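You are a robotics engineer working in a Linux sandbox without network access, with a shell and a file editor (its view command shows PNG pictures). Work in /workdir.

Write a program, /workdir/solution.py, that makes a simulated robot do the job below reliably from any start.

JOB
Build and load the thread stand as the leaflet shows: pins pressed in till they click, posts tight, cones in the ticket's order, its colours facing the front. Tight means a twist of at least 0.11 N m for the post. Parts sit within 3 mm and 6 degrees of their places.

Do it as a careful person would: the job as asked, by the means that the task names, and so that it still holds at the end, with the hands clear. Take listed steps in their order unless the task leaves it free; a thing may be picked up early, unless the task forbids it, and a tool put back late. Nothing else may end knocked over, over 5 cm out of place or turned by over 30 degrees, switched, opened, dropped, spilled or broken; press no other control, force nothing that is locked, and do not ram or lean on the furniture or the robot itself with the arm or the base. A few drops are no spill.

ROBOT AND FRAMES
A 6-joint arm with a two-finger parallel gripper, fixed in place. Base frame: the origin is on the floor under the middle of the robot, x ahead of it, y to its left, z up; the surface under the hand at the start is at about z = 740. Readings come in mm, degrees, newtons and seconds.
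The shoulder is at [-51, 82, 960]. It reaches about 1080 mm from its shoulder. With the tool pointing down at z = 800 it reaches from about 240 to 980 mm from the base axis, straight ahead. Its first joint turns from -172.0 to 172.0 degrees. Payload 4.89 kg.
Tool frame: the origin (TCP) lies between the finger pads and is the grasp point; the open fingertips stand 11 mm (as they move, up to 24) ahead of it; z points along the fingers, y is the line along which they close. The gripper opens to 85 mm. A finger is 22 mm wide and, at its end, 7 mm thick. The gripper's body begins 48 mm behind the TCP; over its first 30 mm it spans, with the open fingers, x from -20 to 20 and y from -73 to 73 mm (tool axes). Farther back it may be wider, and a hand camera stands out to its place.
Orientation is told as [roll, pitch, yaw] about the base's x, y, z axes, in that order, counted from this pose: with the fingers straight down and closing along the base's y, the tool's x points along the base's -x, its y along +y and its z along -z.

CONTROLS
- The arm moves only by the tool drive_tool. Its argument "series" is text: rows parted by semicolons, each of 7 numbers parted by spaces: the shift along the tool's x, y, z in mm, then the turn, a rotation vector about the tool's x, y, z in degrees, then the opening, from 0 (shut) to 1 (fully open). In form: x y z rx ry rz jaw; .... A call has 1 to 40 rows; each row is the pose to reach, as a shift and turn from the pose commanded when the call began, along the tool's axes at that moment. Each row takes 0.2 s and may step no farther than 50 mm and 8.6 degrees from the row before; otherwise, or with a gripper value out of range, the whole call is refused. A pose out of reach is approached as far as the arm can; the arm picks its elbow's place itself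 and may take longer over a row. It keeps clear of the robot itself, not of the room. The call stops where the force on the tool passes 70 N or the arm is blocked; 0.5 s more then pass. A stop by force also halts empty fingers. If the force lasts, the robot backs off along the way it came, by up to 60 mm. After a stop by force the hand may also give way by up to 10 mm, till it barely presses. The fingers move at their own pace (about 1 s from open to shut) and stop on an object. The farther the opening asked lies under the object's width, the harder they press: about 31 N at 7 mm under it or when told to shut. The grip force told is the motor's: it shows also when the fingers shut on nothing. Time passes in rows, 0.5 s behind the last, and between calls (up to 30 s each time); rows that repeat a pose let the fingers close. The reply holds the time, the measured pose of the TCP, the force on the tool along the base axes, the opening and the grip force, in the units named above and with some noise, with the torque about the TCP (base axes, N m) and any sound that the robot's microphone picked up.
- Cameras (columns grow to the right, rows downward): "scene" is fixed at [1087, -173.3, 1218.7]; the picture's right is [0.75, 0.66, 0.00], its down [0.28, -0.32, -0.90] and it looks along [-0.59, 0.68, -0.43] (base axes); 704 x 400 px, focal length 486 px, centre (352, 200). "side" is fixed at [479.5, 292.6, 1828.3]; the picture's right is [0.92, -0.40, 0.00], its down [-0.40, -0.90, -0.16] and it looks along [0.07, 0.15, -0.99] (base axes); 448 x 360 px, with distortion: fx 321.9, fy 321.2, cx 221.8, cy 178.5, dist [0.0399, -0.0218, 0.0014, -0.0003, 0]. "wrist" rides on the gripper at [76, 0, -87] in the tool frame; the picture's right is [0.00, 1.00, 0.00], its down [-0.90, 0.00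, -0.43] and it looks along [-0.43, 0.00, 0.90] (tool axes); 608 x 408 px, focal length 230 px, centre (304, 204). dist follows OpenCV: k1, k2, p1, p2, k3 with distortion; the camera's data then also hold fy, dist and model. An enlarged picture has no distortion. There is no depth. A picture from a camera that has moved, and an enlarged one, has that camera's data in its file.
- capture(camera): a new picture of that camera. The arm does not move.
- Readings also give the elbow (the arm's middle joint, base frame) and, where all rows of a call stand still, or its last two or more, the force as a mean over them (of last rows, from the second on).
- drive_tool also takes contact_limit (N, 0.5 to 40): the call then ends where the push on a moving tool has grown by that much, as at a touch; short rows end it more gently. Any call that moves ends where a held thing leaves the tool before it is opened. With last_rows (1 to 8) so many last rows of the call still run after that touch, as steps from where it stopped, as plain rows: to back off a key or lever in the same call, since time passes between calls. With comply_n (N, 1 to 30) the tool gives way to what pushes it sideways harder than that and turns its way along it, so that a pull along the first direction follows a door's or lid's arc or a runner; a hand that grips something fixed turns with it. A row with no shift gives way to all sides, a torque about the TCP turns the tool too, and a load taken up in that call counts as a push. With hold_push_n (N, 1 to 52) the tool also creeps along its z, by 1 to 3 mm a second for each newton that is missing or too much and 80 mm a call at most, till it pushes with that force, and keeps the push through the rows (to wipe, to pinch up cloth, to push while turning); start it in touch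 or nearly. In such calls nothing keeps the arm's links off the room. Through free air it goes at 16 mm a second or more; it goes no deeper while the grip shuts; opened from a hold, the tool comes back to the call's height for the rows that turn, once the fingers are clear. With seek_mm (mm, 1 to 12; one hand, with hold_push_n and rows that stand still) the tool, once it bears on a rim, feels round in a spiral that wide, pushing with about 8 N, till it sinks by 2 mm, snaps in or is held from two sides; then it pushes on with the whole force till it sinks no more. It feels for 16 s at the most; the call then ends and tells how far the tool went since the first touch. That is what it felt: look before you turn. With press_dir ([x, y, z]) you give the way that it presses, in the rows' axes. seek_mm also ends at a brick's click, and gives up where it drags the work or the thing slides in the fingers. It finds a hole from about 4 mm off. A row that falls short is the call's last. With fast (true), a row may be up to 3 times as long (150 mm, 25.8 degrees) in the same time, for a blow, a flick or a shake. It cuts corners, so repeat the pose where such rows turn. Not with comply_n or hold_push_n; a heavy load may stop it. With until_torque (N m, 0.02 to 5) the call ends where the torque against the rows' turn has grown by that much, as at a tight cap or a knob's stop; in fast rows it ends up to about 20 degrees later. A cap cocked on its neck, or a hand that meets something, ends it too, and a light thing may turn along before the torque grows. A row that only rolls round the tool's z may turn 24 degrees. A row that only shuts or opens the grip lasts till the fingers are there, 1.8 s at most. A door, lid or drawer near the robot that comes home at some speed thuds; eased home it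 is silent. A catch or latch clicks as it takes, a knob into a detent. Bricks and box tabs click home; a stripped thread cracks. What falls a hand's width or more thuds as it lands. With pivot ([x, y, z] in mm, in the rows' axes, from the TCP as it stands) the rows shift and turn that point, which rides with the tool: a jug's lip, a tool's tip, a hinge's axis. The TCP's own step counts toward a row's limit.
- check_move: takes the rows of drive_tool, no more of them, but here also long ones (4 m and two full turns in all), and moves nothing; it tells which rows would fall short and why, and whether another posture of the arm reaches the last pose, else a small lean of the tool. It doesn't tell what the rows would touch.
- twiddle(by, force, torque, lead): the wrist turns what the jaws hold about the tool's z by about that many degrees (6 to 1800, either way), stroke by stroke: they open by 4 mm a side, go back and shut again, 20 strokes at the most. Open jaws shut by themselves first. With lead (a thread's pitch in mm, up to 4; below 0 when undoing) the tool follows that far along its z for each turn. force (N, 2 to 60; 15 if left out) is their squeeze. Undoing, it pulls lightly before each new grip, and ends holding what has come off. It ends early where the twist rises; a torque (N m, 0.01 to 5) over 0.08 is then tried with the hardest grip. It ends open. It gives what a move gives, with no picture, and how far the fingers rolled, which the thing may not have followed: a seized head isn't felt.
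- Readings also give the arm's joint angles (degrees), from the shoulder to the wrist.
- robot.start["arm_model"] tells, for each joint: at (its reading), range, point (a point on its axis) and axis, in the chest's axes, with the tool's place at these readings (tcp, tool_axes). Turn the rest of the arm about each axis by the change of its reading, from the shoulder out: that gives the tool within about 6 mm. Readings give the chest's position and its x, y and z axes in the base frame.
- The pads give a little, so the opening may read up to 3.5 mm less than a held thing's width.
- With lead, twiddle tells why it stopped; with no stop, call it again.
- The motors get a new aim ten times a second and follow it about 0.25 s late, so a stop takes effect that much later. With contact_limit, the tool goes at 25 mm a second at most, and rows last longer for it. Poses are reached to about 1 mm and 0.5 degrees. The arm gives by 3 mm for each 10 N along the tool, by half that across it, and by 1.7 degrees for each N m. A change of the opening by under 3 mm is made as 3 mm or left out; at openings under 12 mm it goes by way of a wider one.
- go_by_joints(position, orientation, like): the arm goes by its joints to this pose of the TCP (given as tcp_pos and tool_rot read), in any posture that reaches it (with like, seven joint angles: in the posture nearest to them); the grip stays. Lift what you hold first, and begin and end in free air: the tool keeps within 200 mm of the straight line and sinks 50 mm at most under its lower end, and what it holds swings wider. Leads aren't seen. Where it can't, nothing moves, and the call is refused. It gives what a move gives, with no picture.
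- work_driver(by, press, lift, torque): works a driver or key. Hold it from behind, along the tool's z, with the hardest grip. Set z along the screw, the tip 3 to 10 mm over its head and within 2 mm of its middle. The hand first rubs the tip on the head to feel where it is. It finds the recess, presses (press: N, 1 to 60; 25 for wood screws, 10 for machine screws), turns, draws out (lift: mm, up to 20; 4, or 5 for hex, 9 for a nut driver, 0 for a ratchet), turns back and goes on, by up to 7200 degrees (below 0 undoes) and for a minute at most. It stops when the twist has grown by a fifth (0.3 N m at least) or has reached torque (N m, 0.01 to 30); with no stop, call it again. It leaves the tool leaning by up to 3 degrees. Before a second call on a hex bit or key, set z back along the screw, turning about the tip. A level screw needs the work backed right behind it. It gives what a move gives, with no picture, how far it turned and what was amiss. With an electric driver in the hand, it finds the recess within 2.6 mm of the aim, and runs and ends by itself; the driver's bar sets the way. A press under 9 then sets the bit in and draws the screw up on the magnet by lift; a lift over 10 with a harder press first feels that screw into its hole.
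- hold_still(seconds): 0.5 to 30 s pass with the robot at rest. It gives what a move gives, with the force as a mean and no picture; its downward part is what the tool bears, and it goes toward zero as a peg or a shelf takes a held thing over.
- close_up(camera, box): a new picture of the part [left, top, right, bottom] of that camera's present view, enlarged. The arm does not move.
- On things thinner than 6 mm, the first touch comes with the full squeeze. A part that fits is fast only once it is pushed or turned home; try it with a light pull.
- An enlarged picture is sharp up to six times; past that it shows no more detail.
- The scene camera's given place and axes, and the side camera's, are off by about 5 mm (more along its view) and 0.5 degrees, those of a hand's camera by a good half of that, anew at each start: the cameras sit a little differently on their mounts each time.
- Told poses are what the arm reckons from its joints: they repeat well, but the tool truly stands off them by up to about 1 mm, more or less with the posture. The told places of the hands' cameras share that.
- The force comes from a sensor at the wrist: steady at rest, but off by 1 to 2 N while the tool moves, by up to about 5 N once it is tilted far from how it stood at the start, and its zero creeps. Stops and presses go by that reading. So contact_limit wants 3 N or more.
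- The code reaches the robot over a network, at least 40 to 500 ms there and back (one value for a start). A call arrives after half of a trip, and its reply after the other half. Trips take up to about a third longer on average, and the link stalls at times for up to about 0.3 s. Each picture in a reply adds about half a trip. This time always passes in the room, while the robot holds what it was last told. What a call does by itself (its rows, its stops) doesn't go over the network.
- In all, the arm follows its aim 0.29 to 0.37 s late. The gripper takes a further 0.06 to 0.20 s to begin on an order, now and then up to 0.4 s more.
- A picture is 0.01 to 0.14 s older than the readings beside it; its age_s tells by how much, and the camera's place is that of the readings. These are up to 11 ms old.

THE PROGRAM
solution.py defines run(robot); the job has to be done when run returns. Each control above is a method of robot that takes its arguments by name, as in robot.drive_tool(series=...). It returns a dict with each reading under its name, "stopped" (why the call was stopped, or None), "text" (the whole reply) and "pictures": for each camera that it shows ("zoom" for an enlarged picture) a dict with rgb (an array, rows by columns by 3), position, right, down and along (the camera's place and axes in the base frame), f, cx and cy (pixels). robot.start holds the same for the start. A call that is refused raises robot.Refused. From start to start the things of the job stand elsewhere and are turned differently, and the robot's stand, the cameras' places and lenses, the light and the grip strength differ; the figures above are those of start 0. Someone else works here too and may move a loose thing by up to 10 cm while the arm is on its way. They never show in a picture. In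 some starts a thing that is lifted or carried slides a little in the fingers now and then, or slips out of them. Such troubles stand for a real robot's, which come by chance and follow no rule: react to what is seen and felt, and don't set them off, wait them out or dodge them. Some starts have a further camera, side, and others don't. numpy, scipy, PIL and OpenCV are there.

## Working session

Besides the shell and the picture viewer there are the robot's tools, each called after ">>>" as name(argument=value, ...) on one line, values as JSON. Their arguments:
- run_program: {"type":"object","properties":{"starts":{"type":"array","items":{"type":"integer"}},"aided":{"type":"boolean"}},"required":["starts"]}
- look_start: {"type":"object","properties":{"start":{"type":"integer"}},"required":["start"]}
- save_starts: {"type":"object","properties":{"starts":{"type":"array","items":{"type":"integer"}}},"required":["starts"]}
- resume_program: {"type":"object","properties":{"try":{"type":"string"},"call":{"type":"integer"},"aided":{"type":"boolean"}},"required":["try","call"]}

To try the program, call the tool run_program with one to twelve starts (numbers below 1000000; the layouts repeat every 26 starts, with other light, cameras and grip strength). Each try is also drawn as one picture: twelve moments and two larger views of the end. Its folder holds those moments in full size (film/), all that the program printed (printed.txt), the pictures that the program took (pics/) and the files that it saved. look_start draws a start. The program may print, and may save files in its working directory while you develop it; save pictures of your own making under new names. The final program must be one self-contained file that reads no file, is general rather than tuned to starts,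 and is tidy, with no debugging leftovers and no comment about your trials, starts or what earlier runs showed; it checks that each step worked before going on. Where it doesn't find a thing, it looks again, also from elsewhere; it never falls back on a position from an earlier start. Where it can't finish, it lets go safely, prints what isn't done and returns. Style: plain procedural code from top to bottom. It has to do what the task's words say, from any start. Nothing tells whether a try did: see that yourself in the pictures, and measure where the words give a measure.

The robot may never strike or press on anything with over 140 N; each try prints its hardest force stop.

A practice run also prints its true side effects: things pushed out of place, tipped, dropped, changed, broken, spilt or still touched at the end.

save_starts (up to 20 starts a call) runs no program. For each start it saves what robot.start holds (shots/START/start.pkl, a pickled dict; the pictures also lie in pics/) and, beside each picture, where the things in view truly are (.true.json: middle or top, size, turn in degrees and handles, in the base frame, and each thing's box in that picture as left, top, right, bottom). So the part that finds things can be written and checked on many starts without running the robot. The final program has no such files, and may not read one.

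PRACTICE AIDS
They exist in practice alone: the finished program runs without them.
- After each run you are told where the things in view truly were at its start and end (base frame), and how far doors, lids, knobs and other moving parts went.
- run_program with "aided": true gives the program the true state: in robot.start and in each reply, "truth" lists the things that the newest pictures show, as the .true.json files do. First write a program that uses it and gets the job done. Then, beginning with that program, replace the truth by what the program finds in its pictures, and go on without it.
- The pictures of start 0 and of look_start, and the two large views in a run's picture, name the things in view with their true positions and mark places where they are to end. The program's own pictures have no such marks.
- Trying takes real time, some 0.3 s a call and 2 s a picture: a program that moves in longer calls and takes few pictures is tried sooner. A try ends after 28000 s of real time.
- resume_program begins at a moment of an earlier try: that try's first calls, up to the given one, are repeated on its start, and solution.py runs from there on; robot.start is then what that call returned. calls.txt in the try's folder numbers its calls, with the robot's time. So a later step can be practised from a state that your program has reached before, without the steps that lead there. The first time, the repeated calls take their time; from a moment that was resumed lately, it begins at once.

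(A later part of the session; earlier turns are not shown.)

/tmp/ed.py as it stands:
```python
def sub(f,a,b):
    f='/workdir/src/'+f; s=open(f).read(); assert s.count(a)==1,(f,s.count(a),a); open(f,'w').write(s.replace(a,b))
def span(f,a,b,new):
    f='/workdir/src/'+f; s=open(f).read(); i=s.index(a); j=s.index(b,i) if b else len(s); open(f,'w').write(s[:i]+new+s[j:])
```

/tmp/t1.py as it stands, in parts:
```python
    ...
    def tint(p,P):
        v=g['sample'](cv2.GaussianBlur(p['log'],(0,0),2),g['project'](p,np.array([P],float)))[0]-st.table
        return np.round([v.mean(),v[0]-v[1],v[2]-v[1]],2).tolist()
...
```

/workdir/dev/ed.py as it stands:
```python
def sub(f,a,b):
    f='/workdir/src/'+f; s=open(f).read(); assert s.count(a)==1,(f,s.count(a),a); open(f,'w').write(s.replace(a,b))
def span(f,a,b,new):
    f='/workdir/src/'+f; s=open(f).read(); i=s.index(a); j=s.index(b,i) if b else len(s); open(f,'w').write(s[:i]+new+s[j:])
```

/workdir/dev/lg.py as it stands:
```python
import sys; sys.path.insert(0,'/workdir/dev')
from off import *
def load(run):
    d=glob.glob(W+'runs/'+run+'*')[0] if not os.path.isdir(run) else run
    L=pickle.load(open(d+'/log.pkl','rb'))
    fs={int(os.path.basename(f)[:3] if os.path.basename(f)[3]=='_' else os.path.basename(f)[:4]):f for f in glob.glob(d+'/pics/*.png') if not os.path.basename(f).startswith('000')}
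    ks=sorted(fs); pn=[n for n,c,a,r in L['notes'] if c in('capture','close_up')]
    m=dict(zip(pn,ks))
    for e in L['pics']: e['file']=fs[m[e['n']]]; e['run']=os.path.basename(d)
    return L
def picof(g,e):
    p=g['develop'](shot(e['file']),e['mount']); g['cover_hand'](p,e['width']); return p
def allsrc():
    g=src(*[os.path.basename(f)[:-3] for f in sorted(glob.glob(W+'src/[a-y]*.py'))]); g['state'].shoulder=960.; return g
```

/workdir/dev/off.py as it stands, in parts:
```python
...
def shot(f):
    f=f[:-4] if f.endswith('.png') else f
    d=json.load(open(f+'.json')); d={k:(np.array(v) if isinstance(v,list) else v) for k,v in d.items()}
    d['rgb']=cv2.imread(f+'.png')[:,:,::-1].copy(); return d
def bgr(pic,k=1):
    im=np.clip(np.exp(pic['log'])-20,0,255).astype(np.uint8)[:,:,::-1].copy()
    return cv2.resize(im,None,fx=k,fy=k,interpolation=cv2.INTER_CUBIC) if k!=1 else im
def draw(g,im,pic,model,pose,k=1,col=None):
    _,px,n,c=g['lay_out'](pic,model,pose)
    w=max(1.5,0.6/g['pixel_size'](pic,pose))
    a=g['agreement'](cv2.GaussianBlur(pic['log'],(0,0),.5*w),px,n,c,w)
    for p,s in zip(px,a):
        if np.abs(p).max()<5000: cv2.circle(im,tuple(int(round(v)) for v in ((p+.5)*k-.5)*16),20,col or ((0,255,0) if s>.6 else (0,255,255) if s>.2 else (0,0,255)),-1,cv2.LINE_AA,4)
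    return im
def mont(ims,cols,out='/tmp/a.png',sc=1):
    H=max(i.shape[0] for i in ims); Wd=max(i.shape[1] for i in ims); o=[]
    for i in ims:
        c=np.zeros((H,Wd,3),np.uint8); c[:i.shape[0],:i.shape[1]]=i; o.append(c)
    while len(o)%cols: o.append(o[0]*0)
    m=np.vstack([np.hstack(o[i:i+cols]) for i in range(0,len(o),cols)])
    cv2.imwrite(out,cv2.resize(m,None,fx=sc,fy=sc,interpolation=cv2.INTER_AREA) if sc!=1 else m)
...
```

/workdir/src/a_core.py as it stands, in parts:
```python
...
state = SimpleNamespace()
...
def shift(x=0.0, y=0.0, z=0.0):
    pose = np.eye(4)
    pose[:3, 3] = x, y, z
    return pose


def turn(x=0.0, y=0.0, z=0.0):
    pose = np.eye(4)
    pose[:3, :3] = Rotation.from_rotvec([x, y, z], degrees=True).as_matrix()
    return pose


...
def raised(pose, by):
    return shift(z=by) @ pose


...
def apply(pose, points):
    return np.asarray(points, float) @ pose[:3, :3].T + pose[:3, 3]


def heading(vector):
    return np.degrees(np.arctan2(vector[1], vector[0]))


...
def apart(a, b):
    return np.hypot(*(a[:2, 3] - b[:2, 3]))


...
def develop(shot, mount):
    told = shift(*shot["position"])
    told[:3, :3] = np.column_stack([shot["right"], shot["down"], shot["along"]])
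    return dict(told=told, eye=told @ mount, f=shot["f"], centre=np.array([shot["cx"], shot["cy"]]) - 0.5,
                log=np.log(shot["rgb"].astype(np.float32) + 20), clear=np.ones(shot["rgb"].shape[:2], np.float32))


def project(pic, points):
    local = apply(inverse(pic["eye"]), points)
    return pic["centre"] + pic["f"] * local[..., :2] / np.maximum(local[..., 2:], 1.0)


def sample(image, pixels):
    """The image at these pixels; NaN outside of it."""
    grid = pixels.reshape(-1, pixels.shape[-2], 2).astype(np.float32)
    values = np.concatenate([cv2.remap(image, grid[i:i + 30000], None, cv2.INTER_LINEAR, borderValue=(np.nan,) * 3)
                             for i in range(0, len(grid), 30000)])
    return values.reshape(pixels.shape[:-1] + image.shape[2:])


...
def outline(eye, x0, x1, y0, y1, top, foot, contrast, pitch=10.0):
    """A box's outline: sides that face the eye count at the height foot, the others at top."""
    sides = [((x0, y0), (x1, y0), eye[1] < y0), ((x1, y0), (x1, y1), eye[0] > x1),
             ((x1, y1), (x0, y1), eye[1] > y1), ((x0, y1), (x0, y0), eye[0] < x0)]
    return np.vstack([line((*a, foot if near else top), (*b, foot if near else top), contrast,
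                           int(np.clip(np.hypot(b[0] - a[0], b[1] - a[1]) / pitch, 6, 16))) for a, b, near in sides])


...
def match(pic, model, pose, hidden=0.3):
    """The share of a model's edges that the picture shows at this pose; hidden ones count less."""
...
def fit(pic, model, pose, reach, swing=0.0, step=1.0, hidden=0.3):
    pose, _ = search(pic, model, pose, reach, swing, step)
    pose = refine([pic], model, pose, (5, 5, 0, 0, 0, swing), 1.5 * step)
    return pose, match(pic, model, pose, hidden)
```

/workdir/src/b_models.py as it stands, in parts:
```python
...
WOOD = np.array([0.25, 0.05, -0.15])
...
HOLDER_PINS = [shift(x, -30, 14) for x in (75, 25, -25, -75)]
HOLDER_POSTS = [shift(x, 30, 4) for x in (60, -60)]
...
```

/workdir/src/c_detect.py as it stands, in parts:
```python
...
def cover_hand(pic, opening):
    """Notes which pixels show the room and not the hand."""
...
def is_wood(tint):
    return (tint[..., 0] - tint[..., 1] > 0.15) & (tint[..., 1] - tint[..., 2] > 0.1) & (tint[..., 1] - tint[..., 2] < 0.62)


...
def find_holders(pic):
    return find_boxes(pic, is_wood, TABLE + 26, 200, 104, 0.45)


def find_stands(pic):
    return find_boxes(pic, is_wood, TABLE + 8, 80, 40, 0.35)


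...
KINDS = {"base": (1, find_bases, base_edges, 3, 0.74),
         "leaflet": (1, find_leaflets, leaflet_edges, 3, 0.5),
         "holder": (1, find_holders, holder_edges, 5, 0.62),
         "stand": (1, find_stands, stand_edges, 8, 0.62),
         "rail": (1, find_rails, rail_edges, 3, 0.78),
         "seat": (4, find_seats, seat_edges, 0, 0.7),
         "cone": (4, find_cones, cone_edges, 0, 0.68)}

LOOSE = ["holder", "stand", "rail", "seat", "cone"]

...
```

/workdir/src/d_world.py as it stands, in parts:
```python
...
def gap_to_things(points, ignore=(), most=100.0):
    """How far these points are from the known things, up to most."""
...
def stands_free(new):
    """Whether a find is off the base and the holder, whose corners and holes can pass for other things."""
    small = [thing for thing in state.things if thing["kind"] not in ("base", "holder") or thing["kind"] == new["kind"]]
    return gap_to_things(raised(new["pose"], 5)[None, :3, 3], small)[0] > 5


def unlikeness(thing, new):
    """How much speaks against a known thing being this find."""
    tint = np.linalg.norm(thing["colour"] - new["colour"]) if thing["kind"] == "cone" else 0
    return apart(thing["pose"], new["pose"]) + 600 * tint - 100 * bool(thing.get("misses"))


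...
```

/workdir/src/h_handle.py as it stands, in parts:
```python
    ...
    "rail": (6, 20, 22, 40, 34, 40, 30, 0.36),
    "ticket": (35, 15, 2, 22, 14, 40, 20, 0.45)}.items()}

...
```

```bash
cd /workdir && cat > /tmp/s.py <<'EOF'
import sys,time,re; sys.path.insert(0,'/workdir/dev')
from lg import *
g=allsrc(); st=g['state']; g['dbg']=lambda *a:0
globals().update({k:v for k,v in g.items() if not k.startswith('__')})
H=WOOD-WOOD.mean()
models={'old':stand_edges,'hue0':lambda eye: outline(eye,-40,40,-20,20,8,0,H,6),'hue0.8':lambda eye: outline(eye,-40,40,-20,20,8,0,0.8*H,6),'hue0.6':lambda eye: outline(eye,-40,40,-20,20,8,0,0.6*H,6)}
hm={'old':holder_edges,'hue0':lambda eye: outline(eye,-100,100,-52,52,26,0,H),'hue0.8':lambda eye: outline(eye,-100,100,-52,52,26,0,0.8*H),'hue.8top':lambda eye: outline(eye,-100,100,-52,52,26,26,0.8*H)}
runs=sorted(glob.glob(W+'runs/04[678]_*'))[int(sys.argv[1])::2]
out=[]
for d in runs:
    fs=sorted(glob.glob(d+'/pics/*_wrist.png'))[1:]
    rows=[];hrows=[]
    for f in fs:
        s=shot(f); n=int(os.path.basename(f)[:3])
        if s['position'][2]<1080 or n>420: continue
        pic=develop(s,np.eye(4)); cover_hand(pic,85)
        for p in find_stands(pic):
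            rows.append((n,{k:fit(pic,m,p,10,8,2.0) for k,m in models.items()}))
        for p in find_holders(pic):
            hrows.append((n,{k:fit(pic,m,p,10,5,2.0) for k,m in hm.items()}))
    out.append((d,rows,hrows))
pickle.dump(out,open(f'/tmp/s{sys.argv[1]}.pkl','wb'))
EOF
cat > /tmp/t.py <<'EOF'
import pickle,numpy as np
out=pickle.load(open('/tmp/s0.pkl','rb'))+pickle.load(open('/tmp/s1.pkl','rb'))
for k in out[0][1][0][1]:
    best=[];bad=[];good=[]
    for d,rows,hrows in out:
        h=max(hrows,key=lambda r:r[1]['old'][1])[1]['old'][0]
        off=lambda p: not (np.abs((np.linalg.inv(h)@p)[:2,3])<(105,57)).all()
        T=max([r for r in rows if off(r[1]['old'][0])],key=lambda r:r[1]['old'][1]+r[1]['hue0'][1])[1]['old'][0]
        b=0
        for n,r in rows:
            p,s=r[k]
            if np.hypot(*(p-T)[:2,3])<12:
                good.append(s)
                if 6<n<24: b=max(b,s)
            else: bad.append((round(float(s),2),off(p),d[-3:],n,int(np.hypot(*(p-T)[:2,3]))))
        best.append(round(float(b),2))
    print(k,'survey best',sorted(best)[:5],'good pct',np.round(np.percentile(good,[5,25,50]),2),'bad',sorted(bad)[-1:],'off holder',sorted(b for b in bad if b[1])[-4:])
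for k in out[0][2][0][1]:
    best=[];bad=[];good=[];err=[]
    for d,rows,hrows in out:
        T=max(hrows,key=lambda r:r[1]['old'][1])[1]['old'][0]; b=0
        for n,r in hrows:
            p,s=r[k]
            if np.hypot(*(p-T)[:2,3])<8:
                good.append(s)
                if s>.62: err.append(np.hypot(*(p-T)[:2,3]))
                if 6<n<24: b=max(b,s)
            else: bad.append((round(float(s),2),d[-3:],n,int(np.hypot(*(p-T)[:2,3]))))
        best.append(round(float(b),2))
    print('holder',k,'survey best',sorted(best)[:5],'good pct',np.round(np.percentile(good,[5,25,50]),2),'bad',sorted(bad)[-3:],'err',np.round(np.percentile(err,[50,95]),1))
EOF
(python3 /tmp/s.py 0 & python3 /tmp/s.py 1; wait); python3 /tmp/t.py
```

```text
old survey best [0.62, 0.67, 0.71, 0.71, 0.72] good pct [0.56 0.69 0.74] bad [(0.66, False, '131', 9, 497)] off holder [(0.53, True, '118', 360, 497), (0.53, True, 't97', 398, 599), (0.54, True, 't98', 389, 216), (0.55, True, 't97', 211, 488)]
hue0 survey best [0.67, 0.69, 0.73, 0.76, 0.77] good pct [0.59 0.68 0.74] bad [(0.81, True, 't98', 389, 218)] off holder [(0.53, True, '117', 18, 24), (0.65, True, 't98', 373, 213), (0.68, True, '134', 380, 219), (0.81, True, 't98', 389, 218)]
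hue0.8 survey best [0.84, 0.86, 0.9, 0.91, 0.92] good pct [0.67 0.79 0.89] bad [(0.85, True, 't98', 389, 219)] off holder [(0.62, True, '109', 212, 18), (0.72, True, 't98', 373, 213), (0.74, True, '134', 380, 219), (0.85, True, 't98', 389, 219)]
hue0.6 survey best [0.94, 0.97, 0.97, 0.97, 0.97] good pct [0.69 0.85 0.95] bad [(0.87, True, 't98', 389, 220)] off holder [(0.64, True, '143', 18, 14), (0.76, True, 't98', 373, 213), (0.85, True, '134', 380, 219), (0.87, True, 't98', 389, 220)]
holder old survey best [0.0, 0.63, 0.7, 0.71, 0.74] good pct [0.64 0.74 0.82] bad [(0.72, '112', 150, 8), (0.75, '112', 19, 8), (0.75, '112', 263, 11)] err [1. 5.]
holder hue0 survey best [0.0, 0.69, 0.77, 0.78, 0.79] good pct [0.63 0.76 0.81] bad [(0.78, '112', 16, 10), (0.8, '112', 263, 11), (0.9, '112', 227, 8)] err [1.1 4.7]
holder hue0.8 survey best [0.0, 0.83, 0.88, 0.9, 0.91] good pct [0.74 0.89 0.92] bad [(0.87, '112', 16, 10), (0.89, '112', 263, 11), (0.99, '112', 227, 8)] err [1.1 4.7]
holder hue.8top survey best [0.0, 0.56, 0.67, 0.78, 0.79] good pct [0.56 0.7  0.86] bad [(0.8, '100', 364, 13), (0.8, '117', 7, 15), (0.84, 't95', 363, 15)] err [1.5 6.4]
```

```bash
cd /workdir && cat > /tmp/a.py <<'EOF'
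import sys,time; sys.path.insert(0,'/workdir/dev')
from lg import *
g=allsrc(); st=g['state']; g['dbg']=lambda *a:0
globals().update({k:v for k,v in g.items() if not k.startswith('__')})
H=WOOD-WOOD.mean(); M=lambda eye: outline(eye,-40,40,-20,20,8,0,0.8*H,6)
ims=[]
for run,n in (('047_start98',389),('047_start98',373),('048_start134',380),('048_start115',13)):
    pic=develop(shot(W+f'runs/{run}/pics/{n:03d}_wrist.png'),np.eye(4)); cover_hand(pic,85); im=bgr(pic)
    for p in find_stands(pic):
        q,s=fit(pic,M,p,10,8,2.0); draw(g,im,pic,M,q)
        pts=apply(q,[(x,y,8) for x in range(-36,37,6) for y in range(-16,17,4)])
        t=sample(pic['log'],project(pic,pts))-pic['table']
        print(run,n,np.round(q[:2,3]),round(s,2),np.round(np.median(t[:,0]-t[:,1]),2),np.round(np.median(t[:,1]-t[:,2]),2),round(is_wood(t).mean(),2))
    ims.append(im)
mont(ims,2)
EOF
python3 /tmp/a.py
```

```text
047_start98 389 [557. 241.] 0.93 0.19 0.2 0.74
047_start98 389 [386. 784.] 0.46 0.24 0.33 1.0
047_start98 389 [494. 683.] 0.35 0.21 0.3 0.79
047_start98 389 [429. 640.] 0.51 0.23 0.3 1.0
047_start98 389 [334. 728.] 0.45 0.26 0.32 0.98
047_start98 389 [657. 437.] 0.85 0.19 0.55 0.44
047_start98 373 [558. 242.] 0.85 0.17 0.17 0.74
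047_start98 373 [431. 639.] 0.46 0.23 0.3 1.0
047_start98 373 [356. 784.] 0.47 0.24 0.33 1.0
047_start98 373 [334. 730.] 0.43 0.25 0.32 0.98
047_start98 373 [481. 665.] 0.44 0.23 0.31 1.0
047_start98 373 [654. 432.] 0.72 0.19 0.52 0.4
047_start98 373 [441. 732.] 0.28 0.23 0.32 1.0
048_start134 380 [516. 356.] 0.98 0.2 0.19 0.71
048_start134 380 [482. 650.] 0.52 0.23 0.31 0.99
048_start134 380 [473. 730.] 0.22 0.24 0.33 0.95
048_start134 380 [409. 700.] 0.4 0.25 0.33 1.0
048_start134 380 [685. 496.] 0.74 0.19 0.62 0.42
048_start134 380 [508. 690.] 0.21 0.24 0.31 0.97
048_start115 13 [603. 285.] 0.89 0.21 0.27 0.63
```

View /tmp/a.png

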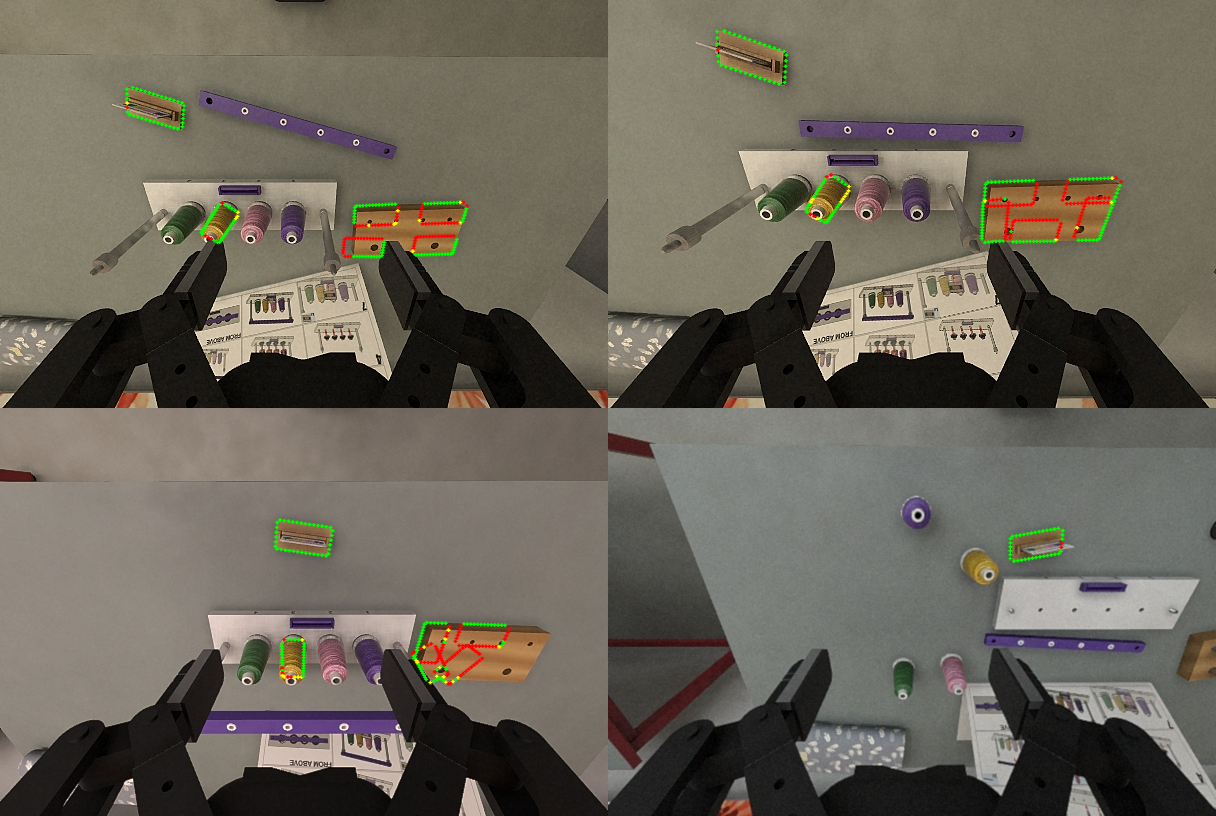

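```bash
cd /workdir && grep -n "WOOD" src/*.py; cat > /tmp/e.py <<'EOF'
import sys; sys.path.insert(0,'/workdir/dev')
from ed import *
sub('c_detect.py','''    return (tint[..., 0] - tint[..., 1] > 0.15) & (tint[..., 1] - tint[..., 2] > 0.1) & (tint[..., 1] - tint[..., 2] < 0.62)
''','''    red, yellow = tint[..., 0] - tint[..., 1], tint[..., 1] - tint[..., 2]
    return (red > 0.12) & (yellow > 0.1) & (yellow < 2 * red)
''')
EOF
python3 /tmp/e.py; sed -i "s/^models=.*/models={'old':stand_edges,'hue0':lambda eye: outline(eye,-40,40,-20,20,8,0,0.8*H,6)}/; s/^hm=.*/hm={'old':holder_edges,'hue0.8':lambda eye: outline(eye,-100,100,-52,52,26,0,0.8*H)}/" /tmp/s.py; (python3 /tmp/s.py 0 & python3 /tmp/s.py 1; wait); python3 /tmp/t.py
```

```text
src/b_models.py:6:WOOD = np.array([0.25, 0.05, -0.15])
src/b_models.py:31:    return outline(eye, -100, 100, -52, 52, 26, 26, WOOD)
src/b_models.py:35:    return outline(eye, -40, 40, -20, 20, 8, 8, WOOD, 6)
src/b_models.py:40:    return np.vstack([outline(eye, -40, 40, -20, 20, 0, 0, WOOD, 5), outline(eye, -35.6, 35.6, -7, 7, 14, 14, EITHER, 8)])
old survey best [0.62, 0.67, 0.71, 0.71, 0.72] good pct [0.56 0.69 0.74] bad [(0.65, False, '131', 9, 497)] off holder [(0.53, True, '118', 360, 495), (0.53, True, 't97', 398, 599), (0.54, True, 't95', 245, 13), (0.55, True, 't97', 211, 488)]
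hue0 survey best [0.84, 0.86, 0.9, 0.91, 0.92] good pct [0.67 0.78 0.88] bad [(0.71, False, '131', 9, 498)] off holder [(0.58, True, '116', 18, 15), (0.6, True, 't96', 210, 16), (0.61, True, '143', 18, 14), (0.67, True, '109', 212, 12)]
holder old survey best [0.0, 0.64, 0.7, 0.71, 0.74] good pct [0.65 0.74 0.83] bad [(0.72, '112', 150, 8), (0.75, '112', 19, 8), (0.75, '112', 263, 11)] err [0.9 5. ]
holder hue0.8 survey best [0.0, 0.83, 0.88, 0.9, 0.91] good pct [0.73 0.89 0.93] bad [(0.86, '112', 16, 10), (0.88, '112', 263, 11), (0.99, '112', 227, 8)] err [1.1 4.8]
```

```bash
cd /workdir && cat > /tmp/s2.py <<'EOF'
import sys,time,re; sys.path.insert(0,'/workdir/dev')
from lg import *
g=allsrc(); st=g['state']; g['dbg']=lambda *a:0
globals().update({k:v for k,v in g.items() if not k.startswith('__')})
H=0.8*(WOOD-WOOD.mean())
sm={'old':stand_edges,'new':lambda eye: outline(eye,-40,40,-20,20,8,0,H,6)}
hm={'old':holder_edges,'new':lambda eye: outline(eye,-100,100,-52,52,26,0,H)}
R={}
for d in sorted(glob.glob(W+'runs/03[568]_*')+glob.glob(W+'runs/044_*'))[int(sys.argv[1])::2]:
    L=load(d)
    for i,e in enumerate(L['pics'][:-1]):
        nx=L['pics'][i+1]
        if 'wrist' not in e['file'] or nx.get('tag')!='locate' or nx['kind'] not in ('pin','post','ticket'): continue
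        pic=picof(g,e); est=nx['est']
        if nx['kind']=='ticket':
            for k,m in sm.items():
                fs=[fit(pic,m,p,10,8,2.0) for p in find_stands(pic)]
                if not fs: R.setdefault(('stand',k),[]).append((99,99,0)); continue
                p,s=max(fs,key=lambda f:f[1]); R.setdefault(('stand',k),[]).append((apart(p,est),abs((heading(p[:2,0])-heading(est[:2,0])+90)%180-90),s))
        else:
            for k,m in hm.items():
                fs=[fit(pic,m,p,10,5,2.0) for p in find_holders(pic)]
                if not fs: R.setdefault(('holder',k),[]).append((99,99,0)); continue
                p,s=max(fs,key=lambda f:f[1])
                R.setdefault(('holder',k),[]).append((min(apart(p@turn(z=w)@q,est) for w in (0,180) for q in HOLDER_PINS+HOLDER_POSTS),0,s))
for k,v in R.items():
    v=np.array(v); v=v[v[:,0]<20]; print(k,len(v),len(R[k]),'err',np.round(np.percentile(v[:,0],[50,90,100]),1),'ang',np.round(np.percentile(v[:,1],[50,100]),1),'score',np.round(np.percentile(v[:,2],[0,10,50]),2))
EOF
(python3 /tmp/s2.py 0 & python3 /tmp/s2.py 1; wait)
```

```text
('holder', 'old') 66 66 err [0.4 0.9 1.5] ang [0. 0.] score [0.78 0.81 0.85]
('holder', 'new') 66 66 err [0.5 0.8 1.4] ang [0. 0.] score [0.84 0.88 0.93]
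('stand', 'old') 10 10 err [0.9 1.3 1.3] ang [0.2 0.4] score [0.68 0.69 0.76]
('stand', 'new') 10 10 err [1.  1.3 1.3] ang [0.2 0.5] score [0.9  0.93 0.96]
('holder', 'old') 66 66 err [0.4 0.7 1.6] ang [0. 0.] score [0.81 0.84 0.88]
('holder', 'new') 66 66 err [0.4 0.8 1.2] ang [0. 0.] score [0.87 0.89 0.93]
('stand', 'old') 10 10 err [0.7 1.  1.1] ang [0.1 0.2] score [0.75 0.77 0.79]
('stand', 'new') 10 10 err [1.  1.2 1.2] ang [0.1 0.4] score [0.94 0.95 0.98]
```

```bash
cd /workdir && cat > /tmp/e.py <<'EOF'
import sys; sys.path.insert(0,'/workdir/dev')
from ed import *
sub('b_models.py','WOOD = np.array([0.25, 0.05, -0.15])','WOOD = np.array([0.16, 0.0, -0.16])')
sub('b_models.py','outline(eye, -100, 100, -52, 52, 26, 26, WOOD)','outline(eye, -100, 100, -52, 52, 26, 0, WOOD)')
sub('b_models.py','outline(eye, -40, 40, -20, 20, 8, 8, WOOD, 6)','outline(eye, -40, 40, -20, 20, 8, 0, WOOD, 6)')
sub('c_detect.py','holder_edges, 5, 0.62)','holder_edges, 5, 0.72)')
sub('c_detect.py','stand_edges, 8, 0.62)','stand_edges, 8, 0.74)')
EOF
python3 /tmp/e.py; cat > /tmp/c2.py <<'EOF'
import sys,time; sys.path.insert(0,'/workdir/dev')
from lg import *
g=allsrc(); st=g['state']; g['dbg']=lambda *a:0
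globals().update({k:v for k,v in g.items() if not k.startswith('__')})
rng=np.random.default_rng(0)
def loc(pic,pose):
    E=g['racked_ticket_edges']
    seen,score=fit(pic,E,pose,5,2,0.7)
    xs=[s*x for x in range(6,120,2) for s in (1,-1)]; r=[match(pic,E,seen@shift(x),1) for x in xs]
    return seen,score,max(r)/max(match(pic,E,seen,1),1e-3)
cases=[]
for d in sorted(glob.glob(W+'runs/03[0568]_*')+glob.glob(W+'runs/022_*')+glob.glob(W+'runs/04[1-4]_*')):
    if not os.path.exists(d+'/log.pkl'): continue
    try: L=load(d)
    except Exception: continue
    for e in L['pics']:
        if e.get('tag')=='locate' and e['kind']=='ticket': cases.append((picof(g,e),e['guess'],e['est']))
for w in ([0.25,0.05,-0.15],[0.16,0,-0.16]):
    g['WOOD']=np.array(w); own=[];al=[]
    for pic,guess,est in cases:
        seen,score,r=loc(pic,guess); own.append((score,r,apart(seen,est)))
        for k in range(3):
            a=rng.uniform(0,6.3); s2,sc,r=loc(pic,seen@shift(*rng.uniform(8,40)*np.array([np.cos(a),np.sin(a)]))@turn(z=rng.normal(0,1.5)))
            if apart(s2,seen)>2 and r<1: al.append(sc)
    own=np.array(own); print(w,len(own),'score',np.round(np.sort(own[:,0])[:5],2),'rival',np.round(np.sort(own[:,1])[-3:],2),'shift',np.round(np.percentile(own[:,2],[50,100]),2),'false',np.round(np.sort(al)[-5:],2))
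EOF
cat > /tmp/au.py <<'EOF'
import sys,time,re; sys.path.insert(0,'/workdir/dev')
from lg import *
g=allsrc(); st=g['state']; g['dbg']=lambda *a:0
globals().update({k:v for k,v in g.items() if not k.startswith('__')})
out=[]
for d in sorted(glob.glob(W+'runs/04[678]_*'))[int(sys.argv[1])::2]:
    rows=[]
    for f in sorted(glob.glob(d+'/pics/*_wrist.png'))[1:]:
        s=shot(f); n=int(os.path.basename(f)[:3])
        if s['position'][2]<1080 or n>420: continue
        pic=develop(s,np.eye(4)); cover_hand(pic,85)
        for kind in ['seat','cone','rail']+['base']*(n<24):
            _,finder,model,swing,least=KINDS[kind]
            for p in finder(pic):
                q,sc=fit(pic,model,p,10 if swing else 6,swing,2.0,1.0 if kind=='rail' else .3); rows.append((n,kind,q,float(sc)))
    out.append((d,rows))
pickle.dump(out,open(f'/tmp/au{sys.argv[1]}.pkl','wb'))
EOF
python3 /tmp/c2.py; (python3 /tmp/au.py 0 & python3 /tmp/au.py 1; wait)
```

```text
[0.25, 0.05, -0.15] 33 score [0.73 0.73 0.73 0.74 0.74] rival [0.85 0.85 0.86] shift [0. 0.] false [0.29 0.3  0.31 0.32 0.33]
[0.16, 0, -0.16] 33 score [0.8  0.8  0.81 0.81 0.82] rival [0.83 0.83 0.84] shift [0.08 0.29] false [0.34 0.34 0.37 0.37 0.4 ]
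```

```bash
cd /workdir; ls -la /tmp/au0.pkl /tmp/au1.pkl; grep -n "^WOOD\|def stands_free\|def find_print" src/*.py; cat > /tmp/au2.py <<'EOF'
import pickle,numpy as np
out=pickle.load(open('/tmp/au0.pkl','rb'))+pickle.load(open('/tmp/au1.pkl','rb'))
N={'seat':4,'cone':4,'rail':1,'base':1}
for kind in N:
    best=[];bad=[]
    for d,rows in out:
        B=max((r for r in rows if r[1]=='base'),key=lambda r:r[3])[2]
        def onb(p):
            x,y=(np.linalg.inv(B)@p)[:2,3]; return abs(x)<175 and -63<y<45
        rs=[r for r in rows if r[1]==kind and (kind=='base' or not onb(r[2]))]
        cl=[]
        for r in sorted((r for r in rs if r[0]<24),key=lambda r:-r[3]):
            if all(np.hypot(*(r[2]-c[2])[:2,3])>30 for c in cl): cl.append(r)
        true=cl[:N[kind]]; best+=[(round(c[3],2),d[-3:]) for c in true]
        for r in rs:
            if all(np.hypot(*(r[2]-c[2])[:2,3])>14 for c in true):
                bad.append((round(r[3],2),d[-3:],r[0],int(min(np.hypot(*(r[2]-c[2])[:2,3]) for c in true))))
    print(kind,'weakest true',sorted(best)[:5]); print('   others',sorted(bad)[::-1][:45:1] if kind in('seat','cone') else sorted(bad)[::-1][:8])
EOF
python3 /tmp/au2.py
```

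```text
-rw-r--r-- 1 agent agent 500943 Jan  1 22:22 /tmp/au0.pkl
-rw-r--r-- 1 agent agent 503282 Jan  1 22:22 /tmp/au1.pkl
src/b_models.py:6:WOOD = np.array([0.16, 0.0, -0.16])
src/d_world.py:102:def stands_free(new):
src/i_steps.py:207:def find_print(pic, place):
seat weakest true [(0.95, '110'), (0.97, 't99'), (0.98, '114'), (0.99, '111'), (0.99, 't94')]
   others [(1.0, 't97', 226, 48), (1.0, 't97', 224, 49), (1.0, 't94', 253, 72), (1.0, '143', 216, 63), (1.0, '115', 254, 62), (1.0, '106', 278, 22), (1.0, '106', 276, 19), (1.0, '102', 270, 68), (0.96, 't94', 235, 73), (0.94, '131', 236, 51), (0.92, '104', 270, 78), (0.91, '107', 4, 388), (0.9, 't94', 216, 73), (0.86, '131', 217, 52), (0.78, '127', 311, 350), (0.69, '112', 306, 531), (0.68, '105', 393, 469), (0.67, '117', 227, 206), (0.66, 't99', 306, 540), (0.64, '114', 324, 380), (0.64, '102', 8, 625), (0.62, '131', 6, 660), (0.62, '130', 306, 483), (0.62, '107', 4, 609), (0.61, '117', 288, 197), (0.6, 't97', 3, 641), (0.6, '143', 331, 208), (0.59, '131', 314, 465), (0.59, '119', 308, 500), (0.59, '118', 307, 463), (0.59, '116', 8, 608), (0.59, '102', 4, 395), (0.58, 't97', 3, 587), (0.58, '143', 4, 208), (0.58, '117', 324, 204), (0.58, '106', 4, 381), (0.57, '108', 306, 541), (0.57, '103', 337, 400), (0.57, '101', 306, 348), (0.55, 't96', 325, 462), (0.55, '112', 324, 532), (0.54, '130', 312, 484), (0.54, '118', 364, 661), (0.54, '111', 4, 287), (0.54, '106', 338, 377)]
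cone weakest true [(0.77, '101'), (0.78, '127'), (0.79, 't94'), (0.82, '112'), (0.82, 't94')]
   others [(1.0, 't98', 352, 55), (1.0, '116', 332, 37), (1.0, '110', 303, 62), (1.0, '110', 296, 61), (1.0, '103', 299, 17), (0.98, '109', 315, 68), (0.92, '130', 312, 79), (0.69, '114', 381, 226), (0.68, '114', 381, 420), (0.64, 't96', 289, 98), (0.64, '113', 380, 329), (0.64, '113', 324, 96), (0.63, '118', 381, 152), (0.63, '113', 324, 113), (0.62, 't98', 213, 133), (0.62, '114', 209, 197), (0.62, '113', 380, 233), (0.6, 't96', 387, 202), (0.6, '127', 329, 72), (0.6, '114', 381, 132), (0.6, '113', 380, 423), (0.59, '101', 324, 73), (0.57, '117', 381, 163), (0.56, 't96', 289, 125), (0.56, '118', 381, 248), (0.56, '107', 15, 207), (0.55, 't97', 15, 197), (0.55, '128', 380, 201), (0.54, 't97', 262, 505), (0.54, '127', 329, 92), (0.54, '115', 80, 297), (0.54, '113', 380, 138), (0.54, '112', 19, 370), (0.53, 't95', 51, 328), (0.53, '134', 8, 409), (0.53, '103', 413, 165), (0.53, '102', 387, 196), (0.52, '109', 23, 392), (0.52, '103', 413, 262), (0.52, '101', 381, 298), (0.51, 't96', 181, 412), (0.51, '116', 389, 258), (0.51, '115', 389, 173), (0.51, '115', 152, 294), (0.51, '109', 266, 398)]
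rail weakest true [(0.89, '105'), (0.91, '131'), (0.93, 't97'), (0.94, '101'), (0.94, 't98')]
   others [(0.88, 't98', 389, 67), (0.69, '107', 343, 62), (0.68, '134', 20, 60), (0.68, '127', 20, 64), (0.68, '108', 19, 62), (0.67, '134', 245, 64), (0.67, '134', 104, 60), (0.67, '130', 348, 62)]
base weakest true [(0.86, 't97'), (0.88, '112'), (0.91, '105'), (0.92, '101'), (0.92, '106')]
   others [(0.66, 't99', 8, 17), (0.66, 't96', 8, 17), (0.66, 't95', 8, 18), (0.66, 't94', 8, 18), (0.66, '143', 8, 17), (0.66, '134', 8, 17), (0.66, '130', 8, 16), (0.66, '128', 7, 16)]
```

```bash
cd /workdir && cat > /tmp/a.py <<'EOF'
import sys,time; sys.path.insert(0,'/workdir/dev')
from lg import *
g=allsrc(); st=g['state']; g['dbg']=lambda *a:0
globals().update({k:v for k,v in g.items() if not k.startswith('__')})
ims=[]
for run,n,kind in (('048_start107',4,'seat'),('047_start127',311,'seat'),('048_start114',381,'cone'),('048_start112',306,'seat')):
    pic=develop(shot(W+f'runs/{run}/pics/{n:03d}_wrist.png'),np.eye(4)); cover_hand(pic,85); im=bgr(pic)
    _,finder,M,_,_=KINDS[kind]
    for p in finder(pic):
        q,s=fit(pic,M,p,6,0,2.0)
        if s>0.6:
            draw(g,im,pic,M,q); cv2.putText(im,f'{s:.2f}',tuple(int(v) for v in project(pic,q[:3,3])+[12,0]),0,.5,(255,255,0),1)
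    ims.append(im)
mont(ims,2)
EOF
python3 /tmp/a.py
```

```text
(no output)
```

View /tmp/a.png

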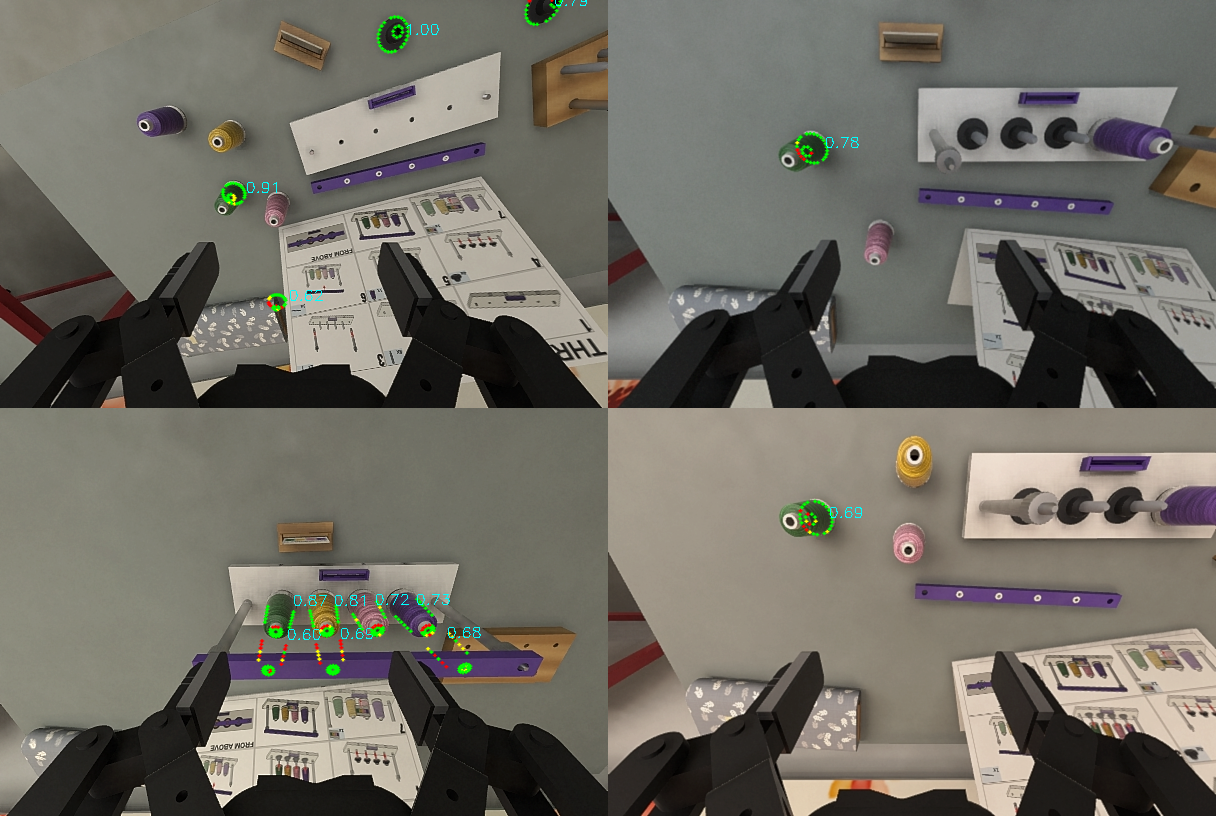

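```bash
cd /workdir && cat > /tmp/e.py <<'EOF'
import sys; sys.path.insert(0,'/workdir/dev')
from ed import *
span('d_world.py','def stands_free(new):','def unlikeness','''def stands_free(new):
    """Whether a find is clear of the base, the holder and the cones, parts of which can pass for other things."""
    others = [thing for thing in state.things if thing["kind"] not in ("base", "holder", "cone") or thing["kind"] == new["kind"]]
    return gap_to_things(raised(new["pose"], 5)[None, :3, 3], others)[0] > 5


''')
sub('c_detect.py','''         "seat": (4, find_seats, seat_edges, 0, 0.7),
         "cone": (4, find_cones, cone_edges, 0, 0.68)}''','''         "cone": (4, find_cones, cone_edges, 0, 0.71),
         "seat": (4, find_seats, seat_edges, 0, 0.8)}''')
sub('c_detect.py','"rail", "seat", "cone"]','"rail", "cone", "seat"]')
sub('h_handle.py','"ticket": (35, 15, 2, 22, 14, 40, 20, 0.45)','"ticket": (35, 15, 2, 22, 14, 40, 20, 0.55)')
EOF
python3 /tmp/e.py; python3 build.py; cat dev/sh.sh; cat dev/rep.py
```

```text
2052 lines
#!/bin/bash
# short view of a debug log: dev/sh.sh RUN [from-pattern] [lines]
awk "/${2:-.}/{f=1} f" /workdir/runs/$1*/dbg.txt | grep -v -E '\] (base|grasp|locate|place|hole)|^\[[0-9]+\] ticket [0-9-]|drive_tool stopped.*as far' | awk '/found/{l=$1" "$2" "$4" "$5" "$6; next} {if (l!="" && $0 ~ /rescue|upright|shove|FAIL/) print l; l=""; print}' | sed 's/stopped in row/row/; s/pose is now the measured one/!/' | cut -c1-150 | head -${3:-60}
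"short report of aided runs: troubles, ticket lean, final truth in the base frame"
import sys; sys.path.insert(0,'/workdir/dev')
from lg import *
for d in sorted(glob.glob(W+'runs/'+sys.argv[1]+'*')):
    print(os.path.basename(d), open(d+'/printed.txt').read().strip().replace('Trying again: ','').replace('\n',' | ')[:400])
    if os.path.exists(d+'/dbg.txt'):
        ls=[l for l in open(d+'/dbg.txt')]
        print('   lean',[(l.split('[')[2].split(',')[3],l.split()[-1].split('t')[-1]) for l in ls if 'ticket lean [' in l],'moved',sum('BASE MOVED' in l for l in ls))
```

>>> run_program(starts=[110,115,111], aided=true)

```text
start 110: the program ran to its end; ended at 1263 s after 417 calls; force stops 0; side effects: none; picture: runs/049_start110/film.png
truly, at the start (base frame, mm): cone seat middle [225.0, 572.0, 751.0], turned 79.0 degrees; embroidery cone middle [731.0, -22.0, 783.0], turned -51.0 degrees; cone seat middle [481.0, 312.0, 751.0], turned -177.0 degrees; embroidery cone middle [828.0, 205.0, 783.0], turned 21.0 degrees; cone seat middle [287.0, 488.0, 751.0], turned 78.0 degrees; embroidery cone middle [712.0, 96.0, 783.0], turned 106.0 degrees; cone seat middle [386.0, 417.0, 751.0], turned -162.0 degrees; embroidery cone middle [916.0, 155.0, 783.0], turned -83.0 degrees; guide rail middle [750.0, 388.0, 746.0], turned -41.0 degrees; colour ticket middle [563.0, 250.0, 772.0], turned -48.0 degrees; spool pin middle [367.0, 648.0, 788.0], turned -57.0 degrees; spool pin middle [394.0, 606.0, 788.0], turned -57.0 degrees; spool pin middle [421.0, 564.0, 788.0], turned -57.0 degrees; spool pin middle [449.0, 522.0, 788.0], turned -57.0 degrees; post middle [425.0, 668.0, 826.0], turned -57.0 degrees; post middle [491.0, 567.0, 826.0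], turned -57.0 degrees
truly, at the end (base frame, mm): cone seat middle [695.0, 281.0, 771.0], turned 107.0 degrees; embroidery cone middle [564.0, 412.0, 808.0], turned -112.0 degrees; cone seat middle [563.0, 412.0, 771.0], turned 168.0 degrees; embroidery cone middle [608.0, 369.0, 808.0], turned -24.0 degrees; cone seat middle [651.0, 325.0, 771.0], turned 78.0 degrees; embroidery cone middle [651.0, 325.0, 808.0], turned 151.0 degrees; cone seat middle [607.0, 369.0, 771.0], turned -162.0 degrees; embroidery cone middle [695.0, 282.0, 808.0], turned -10.0 degrees; guide rail middle [629.0, 347.0, 916.0], turned -45.0 degrees; colour ticket middle [595.0, 313.0, 784.0], turned -45.0 degrees; spool pin middle [564.0, 412.0, 783.0], turned -92.0 degrees; spool pin middle [607.0, 368.0, 783.0], turned -121.0 degrees; post middle [525.0, 451.0, 843.0], turned -58.0 degrees; post middle [734.0, 241.0, 843.0], turned -57.0 degrees; thread stand base middle [623.0, 340.0, 756.0], turned -45.0 degrees; ticket block middle [563.0, 250.0, 750.0], turned -48.0 degrees
Trying again: the pin slipped out of the fingers
Trying again: the cone slipped out of the fingers
Done.

start 115: the program ran to its end; ended at 1171 s after 389 calls; force stops 0; side effects: none; picture: runs/049_start115/film.png
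truly, at the start (base frame, mm): cone seat middle [276.0, 591.0, 751.0], turned -17.0 degrees; embroidery cone middle [707.0, 111.0, 783.0], turned -151.0 degrees; cone seat middle [159.0, 762.0, 751.0], turned -122.0 degrees; embroidery cone middle [859.0, 374.0, 783.0], turned -52.0 degrees; cone seat middle [360.0, 484.0, 751.0], turned 167.0 degrees; embroidery cone middle [690.0, 237.0, 783.0], turned -31.0 degrees; cone seat middle [200.0, 661.0, 751.0], turned 5.0 degrees; embroidery cone middle [939.0, 310.0, 783.0], turned 38.0 degrees; guide rail middle [663.0, 497.0, 746.0], turned -48.0 degrees; colour ticket middle [600.0, 287.0, 772.0], turned -35.0 degrees; spool pin middle [334.0, 779.0, 788.0], turned -32.0 degrees; spool pin middle [376.0, 752.0, 788.0], turned -32.0 degrees; spool pin middle [418.0, 725.0, 788.0], turned -32.0 degrees; spool pin middle [461.0, 698.0, 788.0], turned -32.0 degrees; post middle [379.0, 821.0, 826.0], turned -32.0 degrees; post middle [480.0, 757.0, 826.0], turned -32.0 degrees
truly, at the end (base frame, mm): cone seat middle [572.0, 474.0, 771.0], turned -17.0 degrees; embroidery cone middle [529.0, 518.0, 808.0], turned 149.0 degrees; cone seat middle [660.0, 386.0, 771.0], turned -92.0 degrees; embroidery cone middle [573.0, 475.0, 808.0], turned -7.0 degrees; cone seat middle [529.0, 518.0, 771.0], turned -177.0 degrees; embroidery cone middle [616.0, 429.0, 808.0], turned -1.0 degrees; cone seat middle [616.0, 430.0, 771.0], turned 35.0 degrees; embroidery cone middle [660.0, 387.0, 808.0], turned -8.0 degrees; guide rail middle [594.0, 453.0, 916.0], turned 135.0 degrees; colour ticket middle [563.0, 420.0, 784.0], turned -45.0 degrees; spool pin middle [529.0, 518.0, 783.0], turned -75.0 degrees; spool pin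 middle [572.0, 474.0, 783.0], turned 45.0 degrees; spool pin middle [616.0, 430.0, 783.0], turned 30.0 degrees; spool pin middle [660.0, 386.0, 783.0], turned 0.0 degrees; post middle [490.0, 557.0, 843.0], turned -26.0 degrees; post middle [698.0, 347.0, 843.0], turned -28.0 degrees
Trying again: the cone is not where it was seen
Done.

start 111: the program ran to its end; ended at 1249 s after 484 calls; force stops 0; side effects: none; picture: runs/049_start111/film.png
truly, at the start (base frame, mm): cone seat middle [200.0, 440.0, 751.0], turned 50.0 degrees; embroidery cone middle [825.0, -58.0, 783.0], turned -50.0 degrees; cone seat middle [518.0, 198.0, 751.0], turned -143.0 degrees; embroidery cone middle [851.0, 177.0, 783.0], turned 22.0 degrees; cone seat middle [375.0, 303.0, 751.0], turned 13.0 degrees; embroidery cone middle [669.0, 37.0, 783.0], turned 51.0 degrees; cone seat middle [450.0, 250.0, 751.0], turned 27.0 degrees; embroidery cone middle [769.0, 40.0, 783.0], turned -21.0 degrees; guide rail middle [695.0, 327.0, 746.0], turned -47.0 degrees; colour ticket middle [574.0, 95.0, 772.0], turned -51.0 degrees; spool pin middle [388.0, 598.0, 788.0], turned -72.0 degrees; spool pin middle [404.0, 550.0, 788.0], turned -72.0 degrees; spool pin middle [419.0, 502.0, 788.0], turned -72.0 degrees; spool pin middle [434.0, 455.0, 788.0], turned -72.0 degrees; post middle [450.0, 602.0, 826.0], turned -72.0 degrees; post middle [487.0, 487.0, 826.0], turned -72.0 degrees
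truly, at the end (base frame, mm): cone seat middle [608.0, 298.0, 771.0], turned 35.0 degrees; embroidery cone middle [563.0, 342.0, 808.0], turned -111.0 degrees; cone seat middle [696.0, 210.0, 771.0], turned -122.0 degrees; embroidery cone middle [608.0, 298.0, 808.0], turned 37.0 degrees; cone seat middle [564.0, 341.0, 771.0], turned 58.0 degrees; embroidery cone middle [652.0, 254.0, 808.0], turned 96.0 degrees; cone seat middle [651.0, 253.0, 771.0], turned 27.0 degrees; embroidery cone middle [695.0, 209.0, 808.0], turned 39.0 degrees; guide rail middle [629.0, 276.0, 916.0], turned -45.0 degrees; colour ticket middle [597.0, 243.0, 784.0], turned -45.0 degrees; spool pin middle [564.0, 342.0, 783.0], turned -90.0 degrees; spool pin middle [608.0, 298.0, 783.0], turned -120.0 degrees; spool pin middle [651.0, 254.0, 783.0], turned -134.0 degrees; spool pin middle [695.0, 210.0, 783.0], turned -9.0 degrees; post middle [525.0, 381.0, 843.0], turned -74.0 degrees; post middle [734.0, 171.0, 843.0], turned -41.0 degrees
Trying again: the pin slipped out of the fingers
Trying again: the seat slipped out of the fingers
Trying again: the cone slipped out of the fingers
Done.
```

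```bash
cd /workdir && grep -h "print\|ticket slid" runs/049_*/dbg.txt | cut -c1-150; python3 - <<'EOF'
import glob,os
d='runs/048_start111'
calls=[l.split() for l in open(d+'/calls.txt')]
pn=[int(c[0]) for c in calls if c[-1] in('capture','close_up')]
ks=sorted(int(os.path.basename(f)[:3]) for f in glob.glob(d+'/pics/*.png') if not os.path.basename(f).startswith('000'))
print([(k,n) for k,n in zip(ks,pn) if 388<k<462 or 550<k<575])
print([(c[0],c[1],c[-1][:3]) for c in calls[368:410]])
EOF
cp solution.py /tmp/keep.py; cat > solution.py <<'EOF'
import numpy as np
def run(robot):
    s = robot.start
    r = robot.capture(camera="wrist")
    print(s["text"][-700:])
    print([t for t in r["truth"] if "ticket" in t["name"] or "base" in t["name"]])
    robot.close_up(camera="scene", box=[250, 120, 480, 250])
EOF
```

```text
[263] print [0.24, 0.19, 0.0, 0.04, 0.0, 0.21] 0.85 e[-0.3, -0.4, 0.0]t0/0
[396] ticket slid -1.77
[411] print [-0.72, 0.03, 0.03, 4.27, 0.01, -0.13] 0.78 e[0.0, 0.2, -0.0]t4/4
[307] print [0.48, 0.21, 0.02, 0.02, 0.0, 0.06] 0.83 e[0.8, -0.2, 0.0]t0/0
[443] ticket slid -1.76
[456] print [-0.22, 1.0, 0.13, 6.33, 0.01, -0.12] 0.77 e[0.8, 0.3, -0.0]t6/6
[467] print [-0.0, 0.41, 0.04, -5.39, -0.0, -0.06] 0.86 e[1.0, 0.2, -0.1]t5/6
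[478] print [-0.18, 0.19, 0.04, 0.17, 0.0, -0.11] 0.85 e[0.0, 0.5, 0.0]t0/0
[243] print [-0.27, -0.01, 0.01, 0.15, -0.0, 0.1] 0.82 e[0.0, -0.2, 0.0]t0/0
[357] ticket slid -1.88
[372] print [1.02, 0.83, 0.11, 4.76, 0.0, -0.03] 0.76 e[0.6, 0.4, 0.0]t5/5
[383] print [1.02, 0.31, 0.0, -3.59, -0.01, -0.19] 0.83 e[0.7, 0.5, -0.0]t4/4
[(390, 343), (393, 346), (400, 353), (418, 370), (420, 372), (423, 375), (426, 378), (428, 380), (430, 382), (432, 384), (434, 386), (436, 388), (438, 390), (447, 398), (460, 411), (556, 503), (573, 520)]
[('369', '1017.9', 'dri'), ('370', '1018.0', 'cap'), ('371', '1021.9', 'dri'), ('372', '1022.0', 'cap'), ('373', '1026.9', 'dri'), ('374', '1027.8', 'dri'), ('375', '1028.0', 'clo'), ('376', '1030.8', 'dri'), ('377', '1032.5', 'dri'), ('378', '1032.7', 'clo'), ('379', '1035.5', 'dri'), ('380', '1035.6', 'clo'), ('381', '1038.5', 'dri'), ('382', '1038.6', 'clo'), ('383', '1046.6', 'dri'), ('384', '1046.8', 'clo'), ('385', '1049.8', 'dri'), ('386', '1049.9', 'clo'), ('387', '1052.7', 'dri'), ('388', '1052.9', 'clo'), ('389', '1055.8', 'dri'), ('390', '1056.0', 'clo'), ('391', '1065.0', 'dri'), ('392', '1068.1', 'dri'), ('393', '1071.6', 'dri'), ('394', '1073.0', 'dri'), ('395', '1075.1', 'dri'), ('396', '1076.7', 'dri'), ('397', '1080.4', 'dri'), ('398', '1080.6', 'cap'), ('399', '1082.9', 'dri'), ('400', '1087.5', 'dri'), ('401', '1089.1', 'dri'), ('402', '1090.4', 'dri'), ('403', '1092.4', 'dri'), ('404', '1093.6', 'dri'), ('405', '1095.2', 'dri'), ('406', '1097.9', 'dri'), ('407', '1101.9', 'dri'), ('408', '1105.9', 'dri'), ('409', '1108.5', 'dri'), ('410', '1112.7', 'dri')]
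```

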